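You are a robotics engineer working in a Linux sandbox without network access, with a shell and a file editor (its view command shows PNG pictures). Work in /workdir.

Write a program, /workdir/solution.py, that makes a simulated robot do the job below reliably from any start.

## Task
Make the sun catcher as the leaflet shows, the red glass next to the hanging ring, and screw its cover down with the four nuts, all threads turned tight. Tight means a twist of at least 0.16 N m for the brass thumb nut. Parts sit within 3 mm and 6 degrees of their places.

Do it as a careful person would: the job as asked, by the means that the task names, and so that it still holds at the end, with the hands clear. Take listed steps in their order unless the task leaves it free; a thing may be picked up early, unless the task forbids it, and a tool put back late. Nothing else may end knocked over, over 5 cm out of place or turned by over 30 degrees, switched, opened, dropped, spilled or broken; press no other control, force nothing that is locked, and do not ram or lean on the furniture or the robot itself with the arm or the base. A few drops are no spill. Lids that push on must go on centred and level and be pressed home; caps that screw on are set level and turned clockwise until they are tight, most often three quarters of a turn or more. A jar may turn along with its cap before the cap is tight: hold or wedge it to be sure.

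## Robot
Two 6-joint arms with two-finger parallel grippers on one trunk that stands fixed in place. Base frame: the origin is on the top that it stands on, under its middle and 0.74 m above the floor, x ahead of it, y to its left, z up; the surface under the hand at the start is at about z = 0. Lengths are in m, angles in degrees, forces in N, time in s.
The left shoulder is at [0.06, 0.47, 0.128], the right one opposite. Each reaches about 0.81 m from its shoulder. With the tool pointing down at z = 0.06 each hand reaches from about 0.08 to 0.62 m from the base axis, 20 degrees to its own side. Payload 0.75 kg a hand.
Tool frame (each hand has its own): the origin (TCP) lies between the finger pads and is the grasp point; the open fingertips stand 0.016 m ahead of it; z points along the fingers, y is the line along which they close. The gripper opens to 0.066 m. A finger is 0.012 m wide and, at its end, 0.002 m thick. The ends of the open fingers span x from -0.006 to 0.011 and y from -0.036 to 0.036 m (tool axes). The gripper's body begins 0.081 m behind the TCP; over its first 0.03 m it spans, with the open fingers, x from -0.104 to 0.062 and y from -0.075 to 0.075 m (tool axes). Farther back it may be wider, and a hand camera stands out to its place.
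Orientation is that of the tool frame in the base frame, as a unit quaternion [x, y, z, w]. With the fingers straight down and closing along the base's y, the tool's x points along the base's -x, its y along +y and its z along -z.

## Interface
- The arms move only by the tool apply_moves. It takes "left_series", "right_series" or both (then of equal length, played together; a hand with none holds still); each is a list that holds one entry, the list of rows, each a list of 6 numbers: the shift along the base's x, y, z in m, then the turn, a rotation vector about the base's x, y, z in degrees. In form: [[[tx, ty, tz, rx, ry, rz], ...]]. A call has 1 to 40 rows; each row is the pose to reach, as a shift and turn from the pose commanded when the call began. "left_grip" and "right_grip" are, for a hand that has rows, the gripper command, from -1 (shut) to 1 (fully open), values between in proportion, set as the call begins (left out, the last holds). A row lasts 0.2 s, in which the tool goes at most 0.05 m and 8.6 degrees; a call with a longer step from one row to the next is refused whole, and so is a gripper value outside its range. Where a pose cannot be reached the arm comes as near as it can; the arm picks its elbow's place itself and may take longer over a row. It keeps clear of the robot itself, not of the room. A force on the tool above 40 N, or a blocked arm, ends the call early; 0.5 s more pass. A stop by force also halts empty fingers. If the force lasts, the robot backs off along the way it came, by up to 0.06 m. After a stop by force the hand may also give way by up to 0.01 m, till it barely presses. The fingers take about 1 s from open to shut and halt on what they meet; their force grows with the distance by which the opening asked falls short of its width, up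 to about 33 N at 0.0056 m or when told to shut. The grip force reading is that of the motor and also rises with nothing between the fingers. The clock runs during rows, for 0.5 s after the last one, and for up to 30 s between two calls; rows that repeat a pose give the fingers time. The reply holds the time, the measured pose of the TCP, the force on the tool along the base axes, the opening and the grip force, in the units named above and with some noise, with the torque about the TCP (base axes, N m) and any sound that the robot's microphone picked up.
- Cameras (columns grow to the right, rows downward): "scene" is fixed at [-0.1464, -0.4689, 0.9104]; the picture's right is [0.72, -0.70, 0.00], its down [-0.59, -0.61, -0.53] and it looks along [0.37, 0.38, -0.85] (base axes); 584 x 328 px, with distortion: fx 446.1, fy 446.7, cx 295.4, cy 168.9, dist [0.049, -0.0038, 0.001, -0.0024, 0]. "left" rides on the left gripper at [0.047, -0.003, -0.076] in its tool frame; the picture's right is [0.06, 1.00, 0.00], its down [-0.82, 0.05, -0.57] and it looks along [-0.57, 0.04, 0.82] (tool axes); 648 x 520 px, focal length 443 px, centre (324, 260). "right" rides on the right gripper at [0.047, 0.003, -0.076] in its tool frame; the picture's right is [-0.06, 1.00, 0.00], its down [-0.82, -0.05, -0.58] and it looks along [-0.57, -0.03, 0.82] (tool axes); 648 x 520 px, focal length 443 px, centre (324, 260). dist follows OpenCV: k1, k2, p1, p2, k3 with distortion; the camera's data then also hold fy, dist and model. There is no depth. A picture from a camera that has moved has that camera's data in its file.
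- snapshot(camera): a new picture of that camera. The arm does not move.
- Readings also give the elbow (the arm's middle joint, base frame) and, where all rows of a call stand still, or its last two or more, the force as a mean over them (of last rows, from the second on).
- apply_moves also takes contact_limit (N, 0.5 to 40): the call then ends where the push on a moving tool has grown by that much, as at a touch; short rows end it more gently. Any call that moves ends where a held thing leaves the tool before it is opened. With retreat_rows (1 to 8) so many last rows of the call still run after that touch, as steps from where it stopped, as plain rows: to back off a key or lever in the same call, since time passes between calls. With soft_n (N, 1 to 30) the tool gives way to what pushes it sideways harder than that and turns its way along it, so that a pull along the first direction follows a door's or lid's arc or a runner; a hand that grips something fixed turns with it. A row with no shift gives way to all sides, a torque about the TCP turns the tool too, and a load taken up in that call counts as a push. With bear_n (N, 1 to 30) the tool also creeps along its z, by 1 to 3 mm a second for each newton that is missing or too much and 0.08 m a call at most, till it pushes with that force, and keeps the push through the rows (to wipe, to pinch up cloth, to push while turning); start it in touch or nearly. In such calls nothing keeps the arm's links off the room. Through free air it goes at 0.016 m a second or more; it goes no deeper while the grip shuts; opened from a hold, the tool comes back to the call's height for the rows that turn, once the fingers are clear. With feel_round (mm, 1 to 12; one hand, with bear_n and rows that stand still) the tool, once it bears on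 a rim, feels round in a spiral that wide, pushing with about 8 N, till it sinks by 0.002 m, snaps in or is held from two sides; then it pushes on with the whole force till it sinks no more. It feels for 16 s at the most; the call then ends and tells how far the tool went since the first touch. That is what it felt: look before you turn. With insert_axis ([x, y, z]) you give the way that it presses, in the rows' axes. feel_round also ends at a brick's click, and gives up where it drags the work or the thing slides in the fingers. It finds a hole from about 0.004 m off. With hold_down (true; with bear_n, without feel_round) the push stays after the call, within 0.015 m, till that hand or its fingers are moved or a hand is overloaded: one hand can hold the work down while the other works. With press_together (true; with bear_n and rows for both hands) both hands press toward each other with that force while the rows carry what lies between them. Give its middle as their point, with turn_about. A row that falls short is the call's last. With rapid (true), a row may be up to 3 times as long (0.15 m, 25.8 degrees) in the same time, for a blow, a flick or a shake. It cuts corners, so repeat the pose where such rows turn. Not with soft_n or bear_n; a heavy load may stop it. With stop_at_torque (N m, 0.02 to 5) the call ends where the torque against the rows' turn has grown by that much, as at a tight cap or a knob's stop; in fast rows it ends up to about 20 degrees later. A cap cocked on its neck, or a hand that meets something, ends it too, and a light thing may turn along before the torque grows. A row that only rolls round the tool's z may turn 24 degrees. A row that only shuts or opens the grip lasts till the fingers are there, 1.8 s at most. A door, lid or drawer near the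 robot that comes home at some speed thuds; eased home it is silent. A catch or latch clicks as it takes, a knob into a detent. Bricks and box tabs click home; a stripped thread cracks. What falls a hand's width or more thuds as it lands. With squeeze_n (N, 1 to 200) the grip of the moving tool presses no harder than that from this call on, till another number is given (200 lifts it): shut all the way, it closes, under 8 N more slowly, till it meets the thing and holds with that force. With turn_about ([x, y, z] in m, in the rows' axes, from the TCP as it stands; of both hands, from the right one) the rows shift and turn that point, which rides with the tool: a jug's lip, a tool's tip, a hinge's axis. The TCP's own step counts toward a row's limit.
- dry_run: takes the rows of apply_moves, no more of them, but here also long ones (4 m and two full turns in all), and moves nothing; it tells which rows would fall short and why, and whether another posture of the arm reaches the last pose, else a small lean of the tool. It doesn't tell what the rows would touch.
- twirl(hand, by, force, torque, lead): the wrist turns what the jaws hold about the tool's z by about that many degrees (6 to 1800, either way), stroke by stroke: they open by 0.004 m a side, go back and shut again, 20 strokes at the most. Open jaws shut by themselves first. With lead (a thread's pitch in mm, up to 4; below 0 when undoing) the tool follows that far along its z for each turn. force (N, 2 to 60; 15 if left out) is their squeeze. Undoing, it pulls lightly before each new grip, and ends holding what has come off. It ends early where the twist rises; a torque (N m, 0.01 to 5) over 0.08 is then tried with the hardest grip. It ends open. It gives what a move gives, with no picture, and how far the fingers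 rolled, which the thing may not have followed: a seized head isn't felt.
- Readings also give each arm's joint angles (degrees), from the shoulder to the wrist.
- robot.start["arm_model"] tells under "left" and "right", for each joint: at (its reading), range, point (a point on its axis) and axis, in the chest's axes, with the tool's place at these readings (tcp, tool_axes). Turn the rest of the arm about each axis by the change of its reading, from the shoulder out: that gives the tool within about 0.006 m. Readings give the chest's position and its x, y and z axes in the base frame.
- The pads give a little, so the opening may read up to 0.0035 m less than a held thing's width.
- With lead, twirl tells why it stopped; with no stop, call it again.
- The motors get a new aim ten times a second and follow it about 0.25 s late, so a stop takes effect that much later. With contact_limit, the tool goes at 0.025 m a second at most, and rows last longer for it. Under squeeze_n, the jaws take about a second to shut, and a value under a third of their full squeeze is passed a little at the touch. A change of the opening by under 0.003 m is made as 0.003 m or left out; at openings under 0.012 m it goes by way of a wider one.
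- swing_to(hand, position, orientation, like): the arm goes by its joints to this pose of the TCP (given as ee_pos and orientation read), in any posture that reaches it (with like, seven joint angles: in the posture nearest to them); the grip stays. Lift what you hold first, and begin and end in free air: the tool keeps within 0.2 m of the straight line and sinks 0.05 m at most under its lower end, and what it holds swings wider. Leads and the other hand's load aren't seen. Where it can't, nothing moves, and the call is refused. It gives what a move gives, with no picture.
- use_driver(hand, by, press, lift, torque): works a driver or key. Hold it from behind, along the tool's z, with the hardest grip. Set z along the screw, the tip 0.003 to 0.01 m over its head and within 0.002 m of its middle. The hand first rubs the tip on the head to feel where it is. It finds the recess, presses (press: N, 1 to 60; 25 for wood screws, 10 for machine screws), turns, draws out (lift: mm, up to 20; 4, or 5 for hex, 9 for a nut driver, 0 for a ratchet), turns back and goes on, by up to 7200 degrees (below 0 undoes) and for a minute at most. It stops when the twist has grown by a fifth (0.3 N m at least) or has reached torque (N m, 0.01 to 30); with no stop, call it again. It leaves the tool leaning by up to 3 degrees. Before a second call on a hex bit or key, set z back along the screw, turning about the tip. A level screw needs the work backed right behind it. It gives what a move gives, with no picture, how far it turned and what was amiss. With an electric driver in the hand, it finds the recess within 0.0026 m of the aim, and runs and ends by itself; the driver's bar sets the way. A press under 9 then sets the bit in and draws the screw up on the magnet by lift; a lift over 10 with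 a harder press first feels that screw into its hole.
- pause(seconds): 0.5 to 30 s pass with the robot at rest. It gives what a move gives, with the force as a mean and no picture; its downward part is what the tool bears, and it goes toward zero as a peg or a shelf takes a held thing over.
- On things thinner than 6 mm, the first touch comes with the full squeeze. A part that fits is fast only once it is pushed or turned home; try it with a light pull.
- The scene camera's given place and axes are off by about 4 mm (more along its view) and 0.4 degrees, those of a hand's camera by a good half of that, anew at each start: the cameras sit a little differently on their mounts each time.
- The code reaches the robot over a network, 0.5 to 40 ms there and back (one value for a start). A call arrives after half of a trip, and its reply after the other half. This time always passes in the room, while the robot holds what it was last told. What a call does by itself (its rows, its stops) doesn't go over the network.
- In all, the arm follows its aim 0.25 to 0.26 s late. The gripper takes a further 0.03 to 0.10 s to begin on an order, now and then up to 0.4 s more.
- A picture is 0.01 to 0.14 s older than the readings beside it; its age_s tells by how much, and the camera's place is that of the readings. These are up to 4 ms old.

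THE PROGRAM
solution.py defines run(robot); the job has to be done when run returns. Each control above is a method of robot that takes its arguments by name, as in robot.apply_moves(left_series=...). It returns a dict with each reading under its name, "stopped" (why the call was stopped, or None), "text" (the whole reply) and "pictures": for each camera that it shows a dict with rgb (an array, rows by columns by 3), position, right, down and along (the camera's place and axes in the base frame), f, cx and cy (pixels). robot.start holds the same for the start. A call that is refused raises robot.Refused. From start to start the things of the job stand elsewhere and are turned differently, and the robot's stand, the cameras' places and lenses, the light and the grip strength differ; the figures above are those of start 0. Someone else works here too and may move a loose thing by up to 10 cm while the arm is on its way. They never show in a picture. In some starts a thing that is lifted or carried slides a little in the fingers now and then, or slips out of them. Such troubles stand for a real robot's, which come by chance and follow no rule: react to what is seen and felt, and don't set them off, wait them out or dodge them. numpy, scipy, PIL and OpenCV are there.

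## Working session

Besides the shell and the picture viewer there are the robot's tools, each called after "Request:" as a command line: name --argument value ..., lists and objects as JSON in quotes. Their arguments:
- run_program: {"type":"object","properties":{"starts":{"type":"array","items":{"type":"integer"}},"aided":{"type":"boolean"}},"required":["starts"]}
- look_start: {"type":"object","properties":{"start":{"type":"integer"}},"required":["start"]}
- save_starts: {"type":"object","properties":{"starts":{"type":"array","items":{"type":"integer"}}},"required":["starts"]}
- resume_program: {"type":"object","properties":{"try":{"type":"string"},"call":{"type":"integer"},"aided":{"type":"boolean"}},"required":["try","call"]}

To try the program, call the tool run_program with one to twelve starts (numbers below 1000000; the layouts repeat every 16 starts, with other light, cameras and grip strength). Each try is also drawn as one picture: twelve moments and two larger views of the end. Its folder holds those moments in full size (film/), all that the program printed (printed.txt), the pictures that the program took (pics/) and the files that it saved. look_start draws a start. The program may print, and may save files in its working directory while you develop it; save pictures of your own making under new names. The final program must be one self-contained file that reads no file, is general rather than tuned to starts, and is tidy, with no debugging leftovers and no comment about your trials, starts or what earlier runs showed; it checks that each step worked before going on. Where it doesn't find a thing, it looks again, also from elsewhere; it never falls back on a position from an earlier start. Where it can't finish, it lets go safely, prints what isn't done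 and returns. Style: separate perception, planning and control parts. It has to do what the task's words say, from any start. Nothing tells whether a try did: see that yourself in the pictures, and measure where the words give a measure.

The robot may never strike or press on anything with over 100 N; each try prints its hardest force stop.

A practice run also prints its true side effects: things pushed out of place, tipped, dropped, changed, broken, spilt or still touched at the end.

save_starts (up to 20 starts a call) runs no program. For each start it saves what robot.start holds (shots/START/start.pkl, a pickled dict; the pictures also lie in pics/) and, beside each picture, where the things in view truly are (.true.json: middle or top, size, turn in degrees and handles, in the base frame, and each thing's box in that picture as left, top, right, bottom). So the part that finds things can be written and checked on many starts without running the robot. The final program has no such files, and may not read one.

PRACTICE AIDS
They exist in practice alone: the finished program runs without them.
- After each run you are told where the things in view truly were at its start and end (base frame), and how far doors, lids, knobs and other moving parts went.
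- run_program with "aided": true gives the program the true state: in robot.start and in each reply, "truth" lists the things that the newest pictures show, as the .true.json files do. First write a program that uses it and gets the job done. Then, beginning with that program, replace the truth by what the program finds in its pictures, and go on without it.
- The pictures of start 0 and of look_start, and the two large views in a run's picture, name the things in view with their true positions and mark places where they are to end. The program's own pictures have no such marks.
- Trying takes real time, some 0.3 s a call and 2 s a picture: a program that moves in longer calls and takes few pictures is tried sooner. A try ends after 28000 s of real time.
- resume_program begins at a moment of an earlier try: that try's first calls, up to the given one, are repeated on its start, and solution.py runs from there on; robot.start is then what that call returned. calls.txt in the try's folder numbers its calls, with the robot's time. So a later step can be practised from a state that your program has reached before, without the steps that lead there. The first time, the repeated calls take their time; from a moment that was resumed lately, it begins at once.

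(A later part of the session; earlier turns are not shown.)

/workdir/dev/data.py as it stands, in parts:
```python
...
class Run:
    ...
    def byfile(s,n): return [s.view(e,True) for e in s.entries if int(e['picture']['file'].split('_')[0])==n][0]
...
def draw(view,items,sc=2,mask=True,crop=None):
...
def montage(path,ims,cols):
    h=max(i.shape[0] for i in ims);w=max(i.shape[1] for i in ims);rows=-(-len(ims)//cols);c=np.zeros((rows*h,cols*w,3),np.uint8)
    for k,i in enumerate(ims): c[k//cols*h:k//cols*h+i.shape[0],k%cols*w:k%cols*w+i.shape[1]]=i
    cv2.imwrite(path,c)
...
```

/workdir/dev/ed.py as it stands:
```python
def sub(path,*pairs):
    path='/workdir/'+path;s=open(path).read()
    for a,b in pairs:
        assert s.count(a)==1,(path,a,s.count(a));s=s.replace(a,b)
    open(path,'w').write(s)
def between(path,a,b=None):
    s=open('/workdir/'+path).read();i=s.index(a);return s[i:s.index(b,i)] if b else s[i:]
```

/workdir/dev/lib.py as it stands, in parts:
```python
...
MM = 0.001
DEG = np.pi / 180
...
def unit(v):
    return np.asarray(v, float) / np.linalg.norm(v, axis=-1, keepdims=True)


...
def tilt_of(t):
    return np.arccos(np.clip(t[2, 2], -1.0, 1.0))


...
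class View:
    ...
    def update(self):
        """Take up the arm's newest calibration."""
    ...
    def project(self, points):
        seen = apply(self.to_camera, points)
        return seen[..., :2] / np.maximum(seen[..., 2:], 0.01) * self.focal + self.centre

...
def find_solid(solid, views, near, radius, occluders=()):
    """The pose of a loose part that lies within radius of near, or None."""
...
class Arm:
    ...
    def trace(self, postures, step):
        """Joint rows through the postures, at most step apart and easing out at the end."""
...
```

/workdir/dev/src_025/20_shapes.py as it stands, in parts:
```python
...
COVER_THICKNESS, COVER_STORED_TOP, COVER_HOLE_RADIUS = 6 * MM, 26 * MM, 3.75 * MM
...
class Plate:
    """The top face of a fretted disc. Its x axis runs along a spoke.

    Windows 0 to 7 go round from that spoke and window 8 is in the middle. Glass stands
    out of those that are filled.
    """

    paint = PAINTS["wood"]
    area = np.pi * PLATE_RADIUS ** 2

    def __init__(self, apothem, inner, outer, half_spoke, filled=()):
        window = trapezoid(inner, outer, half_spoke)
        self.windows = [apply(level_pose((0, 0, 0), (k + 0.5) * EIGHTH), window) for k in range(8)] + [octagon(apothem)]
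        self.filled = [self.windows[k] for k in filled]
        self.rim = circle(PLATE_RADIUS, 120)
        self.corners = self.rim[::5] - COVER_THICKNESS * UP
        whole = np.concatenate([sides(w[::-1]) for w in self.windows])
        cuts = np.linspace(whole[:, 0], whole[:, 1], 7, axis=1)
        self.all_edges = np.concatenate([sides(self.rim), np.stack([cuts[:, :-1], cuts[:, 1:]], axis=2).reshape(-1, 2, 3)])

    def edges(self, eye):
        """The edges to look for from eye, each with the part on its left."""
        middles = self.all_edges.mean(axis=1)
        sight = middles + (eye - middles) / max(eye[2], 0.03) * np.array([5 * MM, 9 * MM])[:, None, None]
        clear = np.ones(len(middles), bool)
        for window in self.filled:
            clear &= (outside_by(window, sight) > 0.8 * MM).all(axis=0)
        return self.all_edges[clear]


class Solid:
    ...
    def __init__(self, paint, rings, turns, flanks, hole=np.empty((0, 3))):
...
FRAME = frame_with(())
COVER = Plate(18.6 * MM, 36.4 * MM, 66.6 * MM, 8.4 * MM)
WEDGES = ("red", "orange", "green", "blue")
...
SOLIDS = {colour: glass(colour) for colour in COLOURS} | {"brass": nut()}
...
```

```bash
cd /workdir && python dev/tight.py 025_start7 025_start29 025_start8 025_start16 025_start18 025_start20 | cut -c1-220
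```

```text
== 025_start7
859 n0r g20 | -4' 1' -5' -6' 1' -2' 4' -5' 2' 4' 1` 8` 15' 12` |+1| 17 24` 7 11 18 -4
900 n2l g20 | 18' 16` 12 12` 6' 18'
918 n1l g20 | 1' -2' 1' 1' 0' 6' 3' 5' 5' -1' 3` 5' 16' 21' |-0| 8 23' 10 7
957 n3r g20 | 4' 8' 20' 20' 6 12 12 4
975 n0r g20 |-4| 1 17 9 14 14 -1 26
995 n2l g20 |-8| 8' 19` 13 16 17 11 23
1013 n1l g20 |-0| 10 14 15 7 25 8 23 -8! 3! 1!
1037 n3r g20 |-6| 8 4' 10' 4` 1` 3 5` 5` 4 11` 21` 6 10 -1 |-2| 15 13 -0 19
1075 n0r g20 |-24| 9` 4` 2 10 12` -1 11 9` 12 6 12` -2 2 12` |-1| 19 9 6 17 8 17
1116 n2l g20 |-20| 5 22 9 15 20 14 22
1133 n1l g20 |-46| 6' 5' 6` 11` 9` 17` 3` 14 18` 4 14
1158 n3r g20 |-39| 9` 9` 4 12` 6` 0 12 15` 10 7 22 7 18 -16c3!
1195 n3r g20 |-0| 18 15 3 15 13 3 23
1213 n0r g20 |-42| 10` 4' 5' 6' -3` 7` 8` 4` 18 -18! -3! 0! 0! -1!
1253 n0r g20 |-1| 3` 12` 18 -1 22 10 9 17
1273 n2l g20 |-22| 13 3' 4' 9' 6` 8` 14 20` 22` 20 8 -14! -1!
1332 n1l g20 |-40| -0` 8` 12` 9` -0 15` 11 7 13 10 12 17 13 15 |-0| 6 17 10
1372 n3r g20 |-35| 5 13 8 2 23 8 6 18 10 12
1393 n0r g20 |-21| 15 9 4 24 13 8 21 6 20
1414 n2l g20 |-21| 15' 12 14 20' 14 7 25 14 13
1434 n1l g20 |-1| 8 24 13 12 19 11 20
1454 n3r g20 |-2| 10 10 21 15 5 19 8 16
== 025_start29
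806 n0r g33 | 4' 2' -1' 1' -1' 0' 6' 6' 6' 6' 9' 10' 11` 12' |-0| 24' 2 22` 20' 21 14
850 n2l g33 | 14' 15' 18' 12` 16 24' 21` 7
868 n1l g33 | 1' 4' 5' 5' 5' 6' 7' 8' 11' 11' 14' 2' 6' 12' |-1| 11' 20' 14` 5 25 22` 9
912 n3r g33 | 12' 12' 15' 10' 12` 18 26` 20 10 27` 20
933 n0r g33 |-38| 1 29` 19' 5' 21` 5` 27`
953 n2l g33 |-37| 4' 6' 6` 1' 7' 24' 14` -1 14 5 -9! -3! -3! -0!
994 n2l g33 |-1| 10` 17' 18' 23' 18` 5 31
1013 n1l g33 |-56| 12' 8` 16` 18' 15' 10' 12` 8
1034 n3r g33 |-42| 12' 16' 13' 14` 13 26` 24` 16 26 26 12
1055 n0r g33 |-67| 13' 9' 14` 6` 17` 17` 17` 14 15` 17`
1077 n2l g33 |-51| 8' 9' 15' 15' 14` 9 19` 25` 12 22 21` 4
1100 n1l g33 |-26| 13` 17 15` 17` 10 20` 17`
1117 n3l g34 |-47| 2' 9' 10` 15` 20' 21` 6` 22 23` 11
1140 n0r g33 |-14| 24 19` 13 33`
1156 n2l g33 |-28| 13` 12' 9` 11 20 19` 8` 17 24` 7
1176 n1l g33 |-5| 20 22 4 28 22 14
1195 n3r g33 |-28| 11' 20' 10` 8 31`
== 025_start8
825 n0l g32 | 3' 4' -0' -0' 2' 3' 6' 5' 6' 9' 16' 18' 18' 22' |-0| 8 29` 36'
864 n2r g34 | 16' 20' 20' 22' 26' 26' 32'
884 n1l g32 | -3' -1' -1' 1' 7' 7' 17` 23' 32'
905 n3r g33 | 1' 2' 5' 1' 3' 2' 3' 2' 0' 1' 4' 5' 0' 10' |-0| 14' 27' 32'
945 n0l g33 |-0| 37 18
959 n2r g32 |-0| 27' 36'
974 n1l g33 |-0| 10 43 22
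989 n3r g33 |-0| 31` 39'
1003 n0l g33 |-0| 36 30
1017 n2r g33 |-0| 24` 17 32`
1034 n1l g33 |-1| 9 33 30
1049 n3r g33 |-0| 20 31
== 025_start16
838 n0l g32 | 0' 1' 0' 6' 10' 5' 5' 0' 0' 4' 13' 11 15 27' |-0| 18 32`
878 n2r g33 | 8' 7' 7' 11' 10' 15' 18' 16' 10` 23' 16' 31'
901 n1r g33 | 8' -3' 4' 8' 4' 5' 1' 7' 10' 17' 17' 27' 29' 18 |-0| 32`
939 n3l g33 | 4' 0' 1' 0' 0' 14' 21' 24' 9 33
959 n0l g33 |-1| 6 28 12 15 16 10 36
978 n2r g33 |+1| 13' 20' 14` 7 35`
993 n1r g33 |-0| 26 21 20 26 14 31
1011 n3l g33 |-0| 22' 27' 15 15 30
1026 n0l g33 |-0| 1 25 19 14 31
1044 n2r g33 |-0| 41' 26'
1058 n1r g33 |+1| 28 19 8 30
1074 n3l g33 |-0| 6 24 30' 6 14 22 6
== 025_start18
838 n0l g21 | -1' 4' 0' 4' -3' 2' -1' 4' 4' 6' 4' 10' 2' 12' |+1| 4` 14` 12' 17' 24' 9 14 18 5
884 n2l g21 | 9' 16' 17' 5 19 19' 18` 4
902 n1l g21 | 19 8 13 7 2 26
921 n3r g21 | 1' 5' 1' 3' 6' -0' 6' 9' 18' 22' 17` 10 23 4
947 n0l g21 |-0| 14 10 27 10 16 17 3 23
967 n2l g21 |-1| 11 22' 20' 11 15 20 12
984 n1l g21 |-0| 23 16 18 24 4 21
1003 n3r g21 |-0| 20` 12` 6 20 18 8
1021 n0l g21 |-0| 19 9 23 17 8 23
1038 n2l g21 |-0| 19 6 17 14 -1 17
1055 n1l g21 |-0| 14 12 6 14 6 14 17 12 19 4 15 16
1080 n3r g21 |+1| 8 23 14 14 17 9 21
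1099 n0l g22 |-0| 16 6 15 18 1 19
1116 n2l g21 |-0| 18 18 6 24 13 16
1134 n1l g21 |-0| 18 14 6 16 12 16
1152 n3r g21 |+1| 5 18 14 1 22 6 16
== 025_start20
841 n0l g33 | 6' 2' 6' 6' 5' 6' 2' 9' 10' 11' 15' 18' 18' 20' |-0| 6 20` 29'
881 n2r g33 | 15' 14' 13' 13' 19' 6 23` 32'
902 n1l g33 | 8' 8' 7' 8' 12' 10' 15' 29' 36'
925 n3r g33 | 5' 5' 1' -2' 0' -2' 2' 4' 1' 5' 3' 11' 9` 16' |-0| 8 23` 29' 33'
967 n0l g32 |-0| 24 8 14 22 7 31
987 n2r g33 |-1| 15' 17' 24' 28c10 13 10 28
1025 n1l g33 |+1| 16 -0 28 10 8 18 3 26
1046 n3r g33 |-0| 30` 8 24
1063 n0l g33 |-1| 6 29 18 8 23 9 33
1083 n2r g33 |-0| 9 25 17 11 26 17 18
1102 n1l g34 |-0| 26 11 10 21 1 27
1120 n3r g33 |+1| 34 37`
```

```bash
cd /workdir && cat dev/creep.py dev/series.py; python dev/creep.py 025_start7 025_start29 | cut -c1-200 | tail -60; ls runs/025_start29; tail -30 runs/025_start29/printed.txt
```

```text
import sys,pickle,numpy as np,re
W=lambda x,p=360:(x+p/2)%p-p/2
for name in sys.argv[1:]:
    st,log=pickle.load(open(f'/workdir/runs/{name}/log.pkl','rb'));last={};back={i:0 for i in range(4)};g=0;t0=None;rel=None;free=0
    marks=[int(l.split()[0]) for l in open(f'/workdir/runs/{name}/trace.txt') if re.match(r' *\d+ +[\d.]+ +(tighten|make_snug) brass',l)]
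    if not marks: continue
    for e in log:
        if e['kind']!='call' or e['n']<marks[0] or e['name']=='dry_run': continue
        o=e['reply'];T=o.get('truth') or [];C=[t for t in T if 'cover' in t['name']];F=[t for t in T if 'frame' in t['name']]
        if not C: continue
        c=C[0];k=e['args'];side='left' if 'left_series' in k or k.get('hand')=='left' or k.get('camera')=='left' else 'right'
        if side+'_ee_pos' in o: p=np.array(o[side+'_ee_pos']);g=max(g,o[side+'_grip_force'])
        if F: rel=W(c['yaw']-F[0]['yaw'],90)
        for t in T:
            if 'nut' in t['name'] and t['centre'][2]>.028:
                d=np.array(t['centre'])-c['centre'];i=int((np.degrees(np.arctan2(d[1],d[0]))-c['yaw'])%360//90);y=W(t['yaw']-c['yaw'])
                touched=np.linalg.norm(p[:2]-t['centre'][:2])<.03
                if i in last and not touched and not last[i][1]: back[i]+=-W(y-last[i][0])
                last[i]=(y,touched)
    print(name,'grip %.0f'%g,'creep',[round(b) for b in back.values()],'cover-frame yaw',rel,'visits',len(marks))
import sys,pickle,numpy as np,re
W=lambda x,p=360:(x+p/2)%p-p/2
name=sys.argv[1];a,b=int(sys.argv[2]),int(sys.argv[3])
st,log=pickle.load(open(f'/workdir/runs/{name}/log.pkl','rb'))
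for e in log:
    if e['kind']!='call' or not a<=e['n']<=b or e['name']=='dry_run': continue
    o=e['reply'];T=o.get('truth') or [];C=[t for t in T if 'cover' in t['name']];F=[t for t in T if 'frame' in t['name']]
    k=e['args'];side='left' if 'left_series' in k or k.get('hand')=='left' or k.get('camera')=='left' else 'right'
    if not C or side+'_ee_pos' not in o: continue
    c=C[0];p=np.array(o[side+'_ee_pos']);Y=['   .  ']*4
    for t in T:
        if 'nut' in t['name'] and t['centre'][2]>.028:
            d=np.array(t['centre'])-c['centre'];i=int((np.degrees(np.arctan2(d[1],d[0]))-c['yaw'])%360//90);y=W(t['yaw']-c['yaw'])
            Y[i]='%4.0f%s%d'%(-y,'*' if np.linalg.norm(p[:2]-t['centre'][:2])<.03 else ' ',round(t['centre'][2]*1e3)%10)
    rows=k.get(side+'_series',[[]])[0]
    print(e['n'],side[0],'t%.0f'%o['clock'],'|'.join(Y),'c',np.round(np.array(c['centre'])*1e3).astype(int),int(c['yaw']),c['tilt'],'r%.0f'%(-rows[-1][5]) if rows else '','w%.0f'%(o[side+'_grip_width']*1e3),'F',np.round(o[side+'_wrist_force']).astype(int),'T%.2f'%o[side+'_ft_torque'][2])
025_start7 grip 21 creep [-92, -86, -74, -82] cover-frame yaw 0.0 visits 23
025_start29 grip 34 creep [-91, -84, -86, -123] cover-frame yaw 0.0 visits 17
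calls.txt
film
film.png
log.pkl
pics
printed.txt
solution.py
state_1003.pkl
state_1023.pkl
state_1047.pkl
state_1067.pkl
state_1091.pkl
state_1109.pkl
state_111.pkl
state_1129.pkl
state_1146.pkl
state_1168.pkl
state_1184.pkl
state_1202.pkl
state_141.pkl
state_167.pkl
state_198.pkl
state_226.pkl
state_276.pkl
state_329.pkl
state_368.pkl
state_396.pkl
state_402.pkl
state_448.pkl
state_475.pkl
state_536.pkl
state_567.pkl
state_620.pkl
state_670.pkl
state_720.pkl
state_747.pkl
state_796.pkl
state_84.pkl
state_840.pkl
state_860.pkl
state_901.pkl
state_925.pkl
state_942.pkl
state_986.pkl
trace.txt
tighten the nut on stud 3: the nut was not where it was expected
The sun catcher is assembled and its nuts are tight.
```

```bash
cd /workdir && python dev/series.py 025_start29 1135 1210 | cut -c1-170; python - <<'E'
import pickle
st,log=pickle.load(open('/workdir/runs/025_start29/log.pkl','rb'))
e=[e for e in log if e['kind']=='call' and e['reply'].get('truth')][-1]
for t in e['reply']['truth']: print(t)
E
tail -5 runs/025_start29/calls.txt
```

```text
1135 r t1648  -96*3|-105 3|   .  |-116 4 c [302  26  24] -113 0 r12 w42 F [-3 -8  0] T0.07
1136 r t1650  -96*3|-105 3|   .  |-116 4 c [302  26  24] -113 0 r12 w42 F [-3 -6  1] T0.08
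1138 r t1651  -96*3|-105 3|-126 4|-116 4 c [302  26  24] -113 0 r-1 w42 F [0 2 4] T-0.07
1139 r t1652  -96*3|-105 3|-126 4|-116 4 c [302  26  24] -113 0 r-0 w42 F [ -7 -10   0] T0.09
1140 r t1653  -96*3|-105 3|-127 4|-117 4 c [302  26  24] -113 0 r-0 w21 F [-4 -6  0] T-0.10
1141 r t1654  -94*3|-105 3|-128 4|-117 4 c [301  26  24] -113 0 r12 w22 F [-3 -7  1] T0.32
1142 r t1656  -91*3|-105 3|-129 4|-117 4 c [301  26  24] -113 0 r12 w22 F [-1 -3  3] T0.27
1143 r t1657  -91*3|-105 3|-131 4|-118 4 c [301  26  24] -113 0 r12 w22 F [-2 -7  0] T0.21
1144 r t1658  -88*3|-105 3|-132 4|-119 4 c [301  26  24] -113 0 r12 w22 F [-3 -9  1] T0.41
1145 r t1659  -89*3|-106 3|-133 4|-120 4 c [301  26  24] -114 0 r-0 w42 F [-3 -6  1] T0.12
1146 r t1660  -89*3|-106 3|-133 4|-120 4 c [301  26  24] -114 0 r-0 w42 F [ 0  1 -4] T0.06
1148 r t1661  -89*3|-106 3|-133 4|-120 4 c [301  26  24] -114 0  w42 F [2 4 0] T0.02
1149 r t1665  -89 3|-106 3|-133 4|-120 4 c [301  26  24] -114 0 r-21 w42 F [6 4 1] T-0.03
1151 l t1668  -89 3|-106 3|-133*4|-120 4 c [301  26  24] -114 0 r-6 w42 F [-4  9  0] T-0.06
1152 l t1670  -89 3|-106 3|-133*4|-120 4 c [301  26  24] -114 0 r12 w42 F [-5  8  0] T0.11
1153 l t1671  -89 3|-106 3|-133*4|-120 4 c [301  26  24] -114 0 r12 w42 F [-1  3  0] T0.17
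1155 l t1673  -89 3|-106 3|-133*4|-120 4 c [301  26  24] -114 0 r-1 w42 F [ 1 -2  4] T0.00
1156 l t1674  -89 3|-106 3|-134*4|-120 4 c [301  26  24] -114 0 r-0 w21 F [-1  2  5] T0.04
1157 l t1675  -89 3|-106 3|-128*4|-121 4 c [301  26  24] -114 0 r12 w21 F [-4  3  4] T0.25
1158 l t1676  -90 3|-106 3|-120*4|-122 4 c [301  26  24] -114 0 r12 w22 F [-4  3  2] T0.24
1159 l t1678  -90 3|-106 3|-115*4|-123 4 c [301  26  24] -114 0 r12 w22 F [-3  4  3] T0.21
1160 l t1679  -90 3|-106 3|-113*3|-123 4 c [301  26  24] -114 0 r12 w22 F [-2  0  5] T0.23
1161 l t1680  -90 3|-106 3|-111*3|-124 4 c [301  26  24] -114 0 r12 w21 F [-4  1  6] T0.32
1162 l t1681  -89 3|-105 3|-107*3|-125 4 c [302  26  24] -114 0 r12 w22 F [-1 -1  7] T0.31
1163 l t1682  -89 3|-105 3|-104*3|-125 4 c [302  26  24] -114 0 r12 w22 F [-3  1  4] T0.20
1164 l t1684  -90 3|-106 3|-104*3|-127 4 c [302  25  24] -115 0 r12 w21 F [-4  3  2] T0.29
1165 l t1685  -90 3|-106 3|-101*3|-128 4 c [302  25  24] -115 0 r12 w22 F [-5  5  4] T0.36
1166 l t1686  -90 3|-106 3|-100*3|-129 4 c [302  25  24] -115 0 r12 w22 F [-1  0  7] T0.19
1167 l t1687  -90 3|-106 3|-100*3|-130 4 c [302  25  24] -115 0 r-0 w42 F [ 2 -4  1] T0.01
1168 l t1689  -90 3|-106 3|-100*3|-130 4 c [302  25  24] -115 0 r-0 w42 F [ 0 -1 -5] T0.19
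1170 l t1690  -90 3|-106 3|-100*3|-130 4 c [302  25  24] -115 0  w42 F [-1  0 -1] T0.05
1171 l t1696  -90 3|-106*3|-100 3|-130 4 c [302  25  24] -115 0 r-151 w42 F [0 0 1] T-0.15
1172 l t1697  -90 3|-106*3|-100 3|-130 4 c [302  25  24] -115 0 r12 w42 F [-1  0  0] T0.13
1173 l t1698  -90 3|-106*3|-100 3|-130 4 c [302  25  24] -115 0 r12 w42 F [-1  0  2] T0.14
1175 l t1700  -90 3|-106*3|-100 3|-130 4 c [302  25  24] -115 0 r-0 w42 F [-1  0  4] T-0.01
1176 l t1701  -90 3|-106*3|-100 3|-131 4 c [302  25  24] -115 0 r-0 w22 F [ 3 -2  6] T-0.03
1177 l t1702  -90 3|-105*3|-100 3|-133 4 c [302  25  24] -115 0 r12 w21 F [ 0 -1  5] T0.32
1178 l t1703  -90 3|-104*3|-100 3|-134 4 c [302  25  24] -115 0 r12 w22 F [ 2 -6  6] T0.35
1179 l t1704  -90 3|-104*3|-100 3|-136 4 c [302  25  24] -115 0 r12 w22 F [ 2 -3  7] T0.16
1180 l t1706  -90 3|-103*3|-100 3|-138 4 c [302  25  24] -115 0 r12 w22 F [-1  0  5] T0.41
1181 l t1707  -90 3|-101*3|-101 4|-140 4 c [302  25  24] -115 0 r12 w22 F [-2  0  5] T0.34
1182 l t1708  -90 3|-100*3|-101 4|-142 4 c [303  25  24] -115 0 r12 w22 F [-2  1  4] T0.26
1183 l t1710  -90 3|-100*3|-101 4|-144 4 c [303  25  24] -115 0 r-0 w41 F [0 0 0] T0.01
1184 l t1711  -90 3|-100*3|-101 4|-144 4 c [303  25  24] -115 0 r-0 w41 F [ 0  0 -4] T0.15
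1186 l t1712  -90 3|-100*3|-101 4|-144 4 c [303  25  24] -115 0  w41 F [ 6 -8  2] T0.02
1187 l t1716  -90 3|-100 3|-101 4|-144 4 c [303  25  24] -115 0 r-82 w41 F [ 7 -4  2] T-0.12
1189 r t1720  -90 3|-100 3|-101 4|-144*4 c [303  25  24] -115 0 r-64 w42 F [ -4 -12  -1] T-0.07
1190 r t1722  -90 3|-100 3|-101 4|-144*4 c [303  25  24] -115 0 r12 w42 F [-1 -3  0] T0.06
1191 r t1723  -90 3|-100 3|-101 4|-144*4 c [303  25  24] -115 0 r12 w42 F [ -2 -10  -1] T0.10
1193 r t1724    .  |-100 3|-101 4|-144*4 c [303  25  24] -115 0 r-1 w42 F [0 1 4] T-0.12
1194 r t1725    .  |-100 3|-101 4|-144*4 c [303  25  24] -115 0 r1 w42 F [ -4 -11   0] T-0.01
1195 r t1726    .  |-101 3|-101 4|-144*4 c [303  25  24] -115 0 r-0 w21 F [-4 -9  0] T0.12
1196 r t1728    .  |-101 3|-102 3|-136*4 c [303  25  24] -115 0 r12 w21 F [ 1 -1  2] T0.19
1197 r t1729    .  |-101 3|-102 3|-128*4 c [303  25  24] -115 0 r12 w22 F [ -2 -12   0] T0.28
1198 r t1730    .  |-101 3|-102 3|-124*4 c [303  25  24] -115 0 r12 w22 F [0 0 1] T0.18
1199 r t1731    .  |-101 3|-102 3|-123*4 c [303  25  24] -115 0 r12 w22 F [-1 -3  2] T0.16
1200 r t1732    .  |-100 3|-102 3|-120*4 c [302  26  24] -115 0 r12 w22 F [ 1 -1  2] T0.39
1201 r t1733    .  |-100 3|-102 3|-120*4 c [302  26  24] -115 0 r-0 w42 F [1 2 1] T0.10
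1202 r t1735    .  |-100 3|-102 3|-120*4 c [302  26  24] -115 0 r-0 w42 F [ 0  1 -5] T0.04
1204 r t1736    .  |-100 3|-102 3|-120*4 c [302  26  24] -115 0  w42 F [1 3 0] T-0.08
1205 r t1740    .  |-100 3|-102 3|-120 4 c [302  26  24] -115 0 r-20 w42 F [ 3  3 -1] T-0.05
{'name': 'round pocket frame', 'centre': [0.298, 0.016, 0.02], 'size': [0.19, 0.211, 0.04], 'yaw': 155.0, 'tilt': 0, 'foot_top_z': [0.0, 0.04]}
{'name': 'amber glass sun', 'centre': [0.303, 0.025, 0.012], 'size': [0.042, 0.042, 0.018], 'yaw': -93.0, 'tilt': 0, 'foot_top_z': [0.003, 0.021]}
{'name': 'orange glass wedge', 'centre': [0.25, 0.027, 0.012], 'size': [0.035, 0.044, 0.018], 'yaw': 177.0, 'tilt': 0, 'foot_top_z': [0.003, 0.021]}
{'name': 'red glass wedge', 'centre': [0.264, -0.011, 0.012], 'size': [0.035, 0.044, 0.018], 'yaw': -138.0, 'tilt': 0, 'foot_top_z': [0.003, 0.021]}
{'name': 'red glass wedge', 'centre': [0.301, -0.027, 0.012], 'size': [0.035, 0.044, 0.018], 'yaw': -93.0, 'tilt': 0, 'foot_top_z': [0.003, 0.021]}
{'name': 'orange glass wedge', 'centre': [0.338, -0.013, 0.012], 'size': [0.035, 0.044, 0.018], 'yaw': -48.0, 'tilt': 0, 'foot_top_z': [0.003, 0.021]}
{'name': 'green glass wedge', 'centre': [0.268, 0.063, 0.012], 'size': [0.035, 0.044, 0.018], 'yaw': 131.0, 'tilt': 0, 'foot_top_z': [0.003, 0.021]}
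{'name': 'blue glass wedge', 'centre': [0.341, 0.059, 0.012], 'size': [0.035, 0.044, 0.018], 'yaw': 42.0, 'tilt': 0, 'foot_top_z': [0.003, 0.021]}
{'name': 'blue glass wedge', 'centre': [0.304, 0.077, 0.012], 'size': [0.035, 0.044, 0.018], 'yaw': 87.0, 'tilt': 0, 'foot_top_z': [0.003, 0.021]}
{'name': 'green glass wedge', 'centre': [0.354, 0.022, 0.012], 'size': [0.035, 0.044, 0.018], 'yaw': -3.0, 'tilt': 0, 'foot_top_z': [0.003, 0.021]}
{'name': 'fretted cover', 'centre': [0.302, 0.026, 0.024], 'size': [0.19, 0.19, 0.006], 'yaw': -115.0, 'tilt': 0, 'foot_top_z': [0.021, 0.027]}
{'name': 'brass thumb nut', 'centre': [0.38, 0.053, 0.033], 'size': [0.023, 0.023, 0.013], 'yaw': -15.0, 'tilt': 0, 'foot_top_z': [0.027, 0.04]}
{'name': 'brass thumb nut', 'centre': [0.274, 0.103, 0.033], 'size': [0.023, 0.023, 0.013], 'yaw': -13.0, 'tilt': 0, 'foot_top_z': [0.027, 0.04]}
{'name': 'brass thumb nut', 'centre': [0.224, -0.003, 0.034], 'size': [0.023, 0.023, 0.013], 'yaw': 5.0, 'tilt': 0, 'foot_top_z': [0.027, 0.04]}
{'name': 'slab glass board', 'centre': [0.335, -0.25, 0.004], 'size': [0.21, 0.25, 0.008], 'yaw': -90.0, 'tilt': 0, 'foot_top_z': [0.0, 0.008]}
{'name': 'fretwork board', 'centre': [0.34, 0.251, 0.01], 'size': [0.21, 0.26, 0.02], 'yaw': -88.0, 'tilt': 0, 'foot_top_z': [0.0, 0.02]}
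1201 1733.4 s apply_moves
1202 1734.7 s apply_moves
1203 1734.8 s dry_run
1204 1735.6 s swing_to
1205 1739.7 s apply_moves
```

```bash
cd /workdir && cat > dev/visits.py <<'E'
import sys,pickle,numpy as np,re,os
W=lambda x,p=360:(x+p/2)%p-p/2
def state(o,side):
    T=o.get('truth') or [];p=np.array(o[side+'_ee_pos'])
    N=[t for t in T if 'nut' in t['name']];C=[t for t in T if 'cover' in t['name']]
    if not N or not C: return None
    return min(N,key=lambda t:np.linalg.norm(np.array(t['centre'])[:2]-p[:2])),C[0]
def visits(name):
    st,log=pickle.load(open(f'/workdir/runs/{name}/log.pkl','rb'))
    marks=[(int(l.split()[0]),l.split()[3][-1]) for l in open(f'/workdir/runs/{name}/trace.txt') if re.match(r' *\d+ +[\d.]+ +tighten brass',l)]
    out={};fr={'left':[],'right':[]};prev=None;held=False
    for e in log:
        if not marks or e['kind']!='call' or e['n']<=marks[0][0] or e['name']!='apply_moves': continue
        k=e['args'];o=e['reply'];side='left' if 'left_series' in k else 'right'
        rows=np.array(k[side+'_series'][0]);g=k.get(side+'_grip');s=state(o,side);m=[x for x in marks if x[0]<e['n']][-1]
        if g==-1: prev=s;held=True
        elif g is not None: held=False
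        elif 11<abs(rows[-1,5])<13 and len(rows)==3:
            t=o[side+'_ft_torque'][2]
            if not held: fr[side].append(t);continue
            a=-W(s[0]['yaw']-prev[0]['yaw']-s[1]['yaw']+prev[1]['yaw']) if s and prev else 0
            out.setdefault((name,)+m,[]).append((t-np.mean(fr[side]),a,o[side+'_grip_width'],o[side+'_grip_force']));prev=s
    return out
if __name__=='__main__':
    V={}
    for name in sorted(os.listdir('/workdir/runs')):
        if name[:3] in sys.argv[1:]: V.update(visits(name))
    pickle.dump(V,open('/workdir/dev/visits.pkl','wb'));print(len(V))
E
python dev/visits.py 025; python - <<'E'
import pickle,numpy as np
V=pickle.load(open('/workdir/dev/visits.pkl','rb'))
def tight(t):
    over=np.flatnonzero(np.greater(t,.16));return max(t)>.26 or len(over)>1 and len(t)-over[0]>5
R=[]
for k,v in V.items():
    v=np.array(v);t=v[:,0]
    n=next((i for i in range(1,len(t)+1) if tight(t[:i])),None)
    if n is None: continue
    t=t[:n];turn=v[:n,1].sum()
    a=np.argmax(t>.16);b=np.argmax(np.r_[t,1]>.2)
    fall=np.flatnonzero((np.maximum.accumulate(t)-t>.06)&(np.maximum.accumulate(t)>.13));c=min(b,fall[0] if len(fall) else 99)
    R.append((turn,a,b,c,n,v[0,3]))
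    if turn<70 and (turn>25 or c>2): print(k[0][4:],k[1],'turn %3.0f a%d b%d c%d'%(turn,a,b,c),' '.join('%.0f'%(x*100) for x in t),'|',' '.join('%.1f'%(x*1e3) for x in v[:n,2]))
R=np.array(R)
for j,nm in((1,'a'),(2,'b'),(3,'c')):
    print(nm)
    for lo,hi in((-9,15),(15,25),(25,36),(36,50),(50,80),(80,999)):
        m=(R[:,0]>=lo)&(R[:,0]<hi);print(lo,hi,np.bincount(R[m,j].astype(int).clip(0,7),minlength=8))
E
```

```text
157
start10 872 turn  59 a2 b2 c2 12 16 25 22 28 | 21.8 21.8 21.8 21.8 21.8
start10 944 turn  32 a0 b1 c1 17 26 30 | 21.4 21.4 21.4
start10 963 turn  27 a0 b2 c2 18 19 28 | 21.4 21.4 21.4
start12 853 turn  56 a2 b3 c3 13 11 17 26 27 | 21.5 21.5 21.5 21.5 21.5
start12 946 turn  33 a0 b1 c1 18 23 28 | 21.5 21.5 21.5
start15 1358 turn   2 a2 b4 c4 13 7 17 11 24 21 8 26 | 22.1 21.6 21.9 21.8 21.6 22.1 21.6 21.8
start15 1378 turn  28 a0 b1 c1 18 21 28 | 21.4 21.4 21.6
start16 968 turn  33 a1 b1 c1 13 20 14 7 35 | 21.5 21.5 21.8 21.5 21.5
start17 807 turn  59 a1 b3 c3 12 20 15 26 27 | 21.8 21.8 21.8 21.8 21.4
start17 872 turn  28 a1 b3 c2 7 19 10 34 | 21.8 21.8 21.4 21.4
start17 971 turn  68 a3 b4 c4 12 14 14 17 24 26 | 21.4 21.4 21.4 21.4 21.4 21.4
start18 875 turn  48 a2 b8 c3 9 16 17 5 19 19 18 4 | 22.0 22.0 22.0 22.0 21.6 21.6 22.0 21.6
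start18 1142 turn   2 a1 b4 c3 5 18 14 1 22 6 16 | 22.0 21.6 22.0 21.6 22.0 22.0 21.6
start19 1036 turn  30 a0 b2 c2 18 18 30 | 21.6 21.6 21.8
start20 975 turn  27 a1 b2 c2 15 17 24 28 | 21.4 21.4 21.4 21.4
start29 840 turn  48 a2 b5 c5 14 15 18 12 16 24 21 7 | 21.6 21.6 21.8 21.8 21.3 21.6 21.8 21.6
start29 901 turn  51 a5 b6 c6 12 12 15 10 12 18 26 | 21.6 21.6 21.8 21.8 21.8 21.3 21.8
start29 985 turn  36 a1 b3 c3 10 17 18 23 18 5 31 | 21.3 21.3 21.3 21.6 21.8 21.6 21.6
start29 1003 turn  51 a2 b8 c5 12 8 16 18 15 10 12 8 | 21.8 21.8 21.3 21.3 21.6 21.8 21.8 21.6
start29 1023 turn  54 a5 b5 c5 12 16 13 14 13 26 24 16 26 26 12 | 21.6 21.6 21.8 21.8 21.6 21.6 21.8 21.8 21.3 21.8 21.8
start29 1047 turn  52 a4 b10 c3 13 9 14 6 17 17 17 14 15 17 | 21.6 21.6 21.8 21.6 21.3 21.8 21.8 21.3 21.6 21.8
start29 1067 turn  57 a6 b7 c5 8 9 15 15 14 9 19 25 12 22 21 4 | 21.3 21.3 21.3 21.8 21.8 21.6 21.6 21.8 21.6 21.3 21.8 21.8
start29 1091 turn  26 a1 b7 c4 13 17 15 17 10 20 17 | 21.8 21.3 21.6 21.8 21.6 21.6 21.8
start29 1109 turn  53 a4 b5 c5 2 9 10 15 20 21 6 22 23 11 | 21.8 21.8 21.8 21.3 21.6 21.8 21.8 21.3 21.8 21.8
start29 1146 turn  34 a4 b8 c6 13 12 9 11 20 19 8 17 24 7 | 21.3 21.6 21.8 21.6 21.3 21.8 21.8 21.3 21.8 21.8
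start7 890 turn  42 a0 b6 c4 18 16 12 12 6 18 | 21.9 22.1 21.7 21.6 21.6 21.9
start7 947 turn  41 a2 b8 c4 4 8 20 20 6 12 12 4 | 21.6 21.6 21.6 21.9 22.0 21.6 22.0 21.9
start7 984 turn  23 a1 b6 c5 8 19 13 16 17 11 23 | 21.6 21.9 22.0 21.6 22.0 22.0 21.5
start7 1004 turn   1 a4 b4 c3 10 14 15 7 25 8 23 -8 3 1 | 22.0 21.7 22.0 21.8 21.6 21.5 21.3 0.0 0.0 0.0
start7 1025 turn  55 a10 b10 c10 8 4 10 4 1 3 5 5 4 11 21 6 10 -1 15 13 -0 19 | 21.7 21.6 21.6 22.0 22.0 21.6 21.8 22.1 21.8 21.5 21.7 21.5 21.2 19.2 21.7 22.0 21.7 21.8
start7 1067 turn  34 a14 b20 c15 9 4 2 10 12 -1 11 9 12 6 12 -2 2 12 19 9 6 17 8 17 | 21.7 22.0 21.9 21.7 22.0 22.0 21.6 22.0 22.0 21.6 21.9 21.9 21.5 21.5 21.7 22.1 21.7 21.9 22.0 21.6
start7 1125 turn  50 a5 b11 c6 6 5 6 11 9 17 3 14 18 4 14 | 22.0 22.0 21.8 21.6 21.7 22.0 21.9 21.6 21.9 22.0 21.5
start7 1242 turn  11 a2 b4 c3 3 12 18 -1 22 10 9 17 | 21.8 21.6 22.0 21.8 21.7 22.1 21.5 21.8
start7 1263 turn  53 a7 b8 c8 13 3 4 9 6 8 14 20 22 20 8 -14 -1 | 21.6 21.6 21.6 21.7 22.0 22.0 21.6 21.7 21.9 21.2 20.1 0.0 0.0
start7 1323 turn  31 a11 b17 c7 -0 8 12 9 -0 15 11 7 13 10 12 17 13 15 6 17 10 | 21.9 21.6 21.8 22.1 21.7 21.7 22.1 21.7 21.7 22.0 21.6 21.9 22.0 21.5 21.7 21.8 22.1
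start7 1360 turn   7 a4 b4 c3 5 13 8 2 23 8 6 18 10 12 | 22.0 21.6 22.0 21.8 21.7 22.1 21.7 21.9 22.0 21.6
start7 1404 turn  26 a3 b6 c5 15 12 14 20 14 7 25 14 13 | 22.0 22.0 21.6 21.7 22.1 21.7 21.8 22.0 21.6
start8 854 turn  61 a1 b2 c2 16 20 20 22 26 26 | 21.4 21.4 21.4 21.4 21.4 21.4
a
-9 15 [48 23  6  1  2  0  1  0]
15 25 [1 6 0 0 0 0 0 0]
25 36 [5 4 0 1 1 0 0 2]
36 50 [1 1 3 0 0 0 0 0]
50 80 [0 2 4 1 3 3 1 2]
80 999 [ 0  0  0  0  1  2  4 24]
b
-9 15 [34 25  6  4  5  1  5  1]
15 25 [1 4 0 0 1 0 1 0]
25 36 [0 4 3 1 0 0 1 4]
36 50 [0 0 0 1 0 1 1 2]
50 80 [0 0 2 2 2 2 2 6]
80 999 [ 0  0  0  0  1  1  1 28]
c
-9 15 [34 35  7  4  1  0  0  0]
15 25 [1 4 1 0 0 1 0 0]
25 36 [0 4 4 0 1 1 1 2]
36 50 [0 0 0 2 2 1 0 0]
50 80 [0 0 2 3 2 5 2 2]
80 999 [ 0  0  0  0  1  1  1 28]
```

```bash
cd /workdir && python - <<'E'
import sys;sys.path.insert(0,'dev')
from ed import *
sub('src/20_shapes.py',
("""    Windows 0 to 7 go round from that spoke and window 8 is in the middle. Glass stands
    out of those that are filled.
    \"\"\"""","""    Windows 0 to 7 go round from that spoke and window 8 is in the middle. Glass stands
    out of those that are filled. A thin plate gives the height of its wall: where that
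    shows, its upper edge is not told from its lower one, so the rim is left out there.
    \"\"\""""),
("    def __init__(self, apothem, inner, outer, half_spoke, filled=()):\n","    def __init__(self, apothem, inner, outer, half_spoke, filled=(), wall=0.0):\n        self.wall = wall\n"),
("""        clear = np.ones(len(middles), bool)
        for window in self.filled:""","""        clear = np.ones(len(middles), bool)
        to_eye = eye - self.rim
        clear[:len(self.rim)] = self.wall * (unit(self.rim) * to_eye).sum(axis=1) / (to_eye ** 2).sum(axis=1) < 0.004
        for window in self.filled:"""),
("COVER = Plate(18.6 * MM, 36.4 * MM, 66.6 * MM, 8.4 * MM)","COVER = Plate(18.6 * MM, 36.4 * MM, 66.6 * MM, 8.4 * MM, wall=COVER_THICKNESS)"))
E
python dev/build.py dev/x_trace.py && cat > dev/rim0.py <<'E'
import sys;sys.path.insert(0,'/workdir/dev')
from data import *
r=Run('025_start15');ims=[]
for ns in((655,658,661),(699,702,705),(966,969,972)):
    vs=[r.byfile(n) for n in ns];p=np.array([.209,.079,.011])
    for m in(2,3):
        f=find_solid(SOLIDS['brass'],vs[:m],p,.03);print(ns,m,np.round(f.position*1e3,1),round(tilt_of(f.place)/DEG),round(f.support,2))
    ims+=[draw(v,[(SOLIDS['brass'],f.place)],4,crop=(v.project(f.position),55)) for v in vs]
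print([t for t in vs[0].entry['truth'] if 'nut' in t['name']])
montage('/workdir/dev/a.png',ims,3)
E
python dev/rim0.py
```

```text
(655, 658, 661) 2 [208.6  77.2   7.5] 90 0.6
(655, 658, 661) 3 [209.2  77.9   8.8] 89 0.62
(699, 702, 705) 2 [208.9  78.8  11.6] 91 0.72
(699, 702, 705) 3 [208.9  78.5  10.8] 89 0.73
(966, 969, 972) 2 [209.3  77.5   9.2] 88 0.61
(966, 969, 972) 3 [209.2  78.3  10.3] 90 0.71
[{'name': 'brass thumb nut', 'centre': [0.224, 0.062, 0.034], 'size': [0.023, 0.023, 0.013], 'yaw': 18.0, 'tilt': 0, 'foot_top_z': [0.027, 0.04]}, {'name': 'brass thumb nut', 'centre': [0.213, 0.081, 0.012], 'size': [0.023, 0.023, 0.013], 'yaw': 44.0, 'tilt': 90, 'foot_top_z': [-0.004, 0.027]}, {'name': 'brass thumb nut', 'centre': [0.238, -0.054, 0.034], 'size': [0.023, 0.023, 0.013], 'yaw': -11.0, 'tilt': 0, 'foot_top_z': [0.027, 0.04]}, {'name': 'brass thumb nut', 'centre': [0.341, 0.075, 0.034], 'size': [0.023, 0.023, 0.013], 'yaw': 64.0, 'tilt': 0, 'foot_top_z': [0.027, 0.04]}]
```

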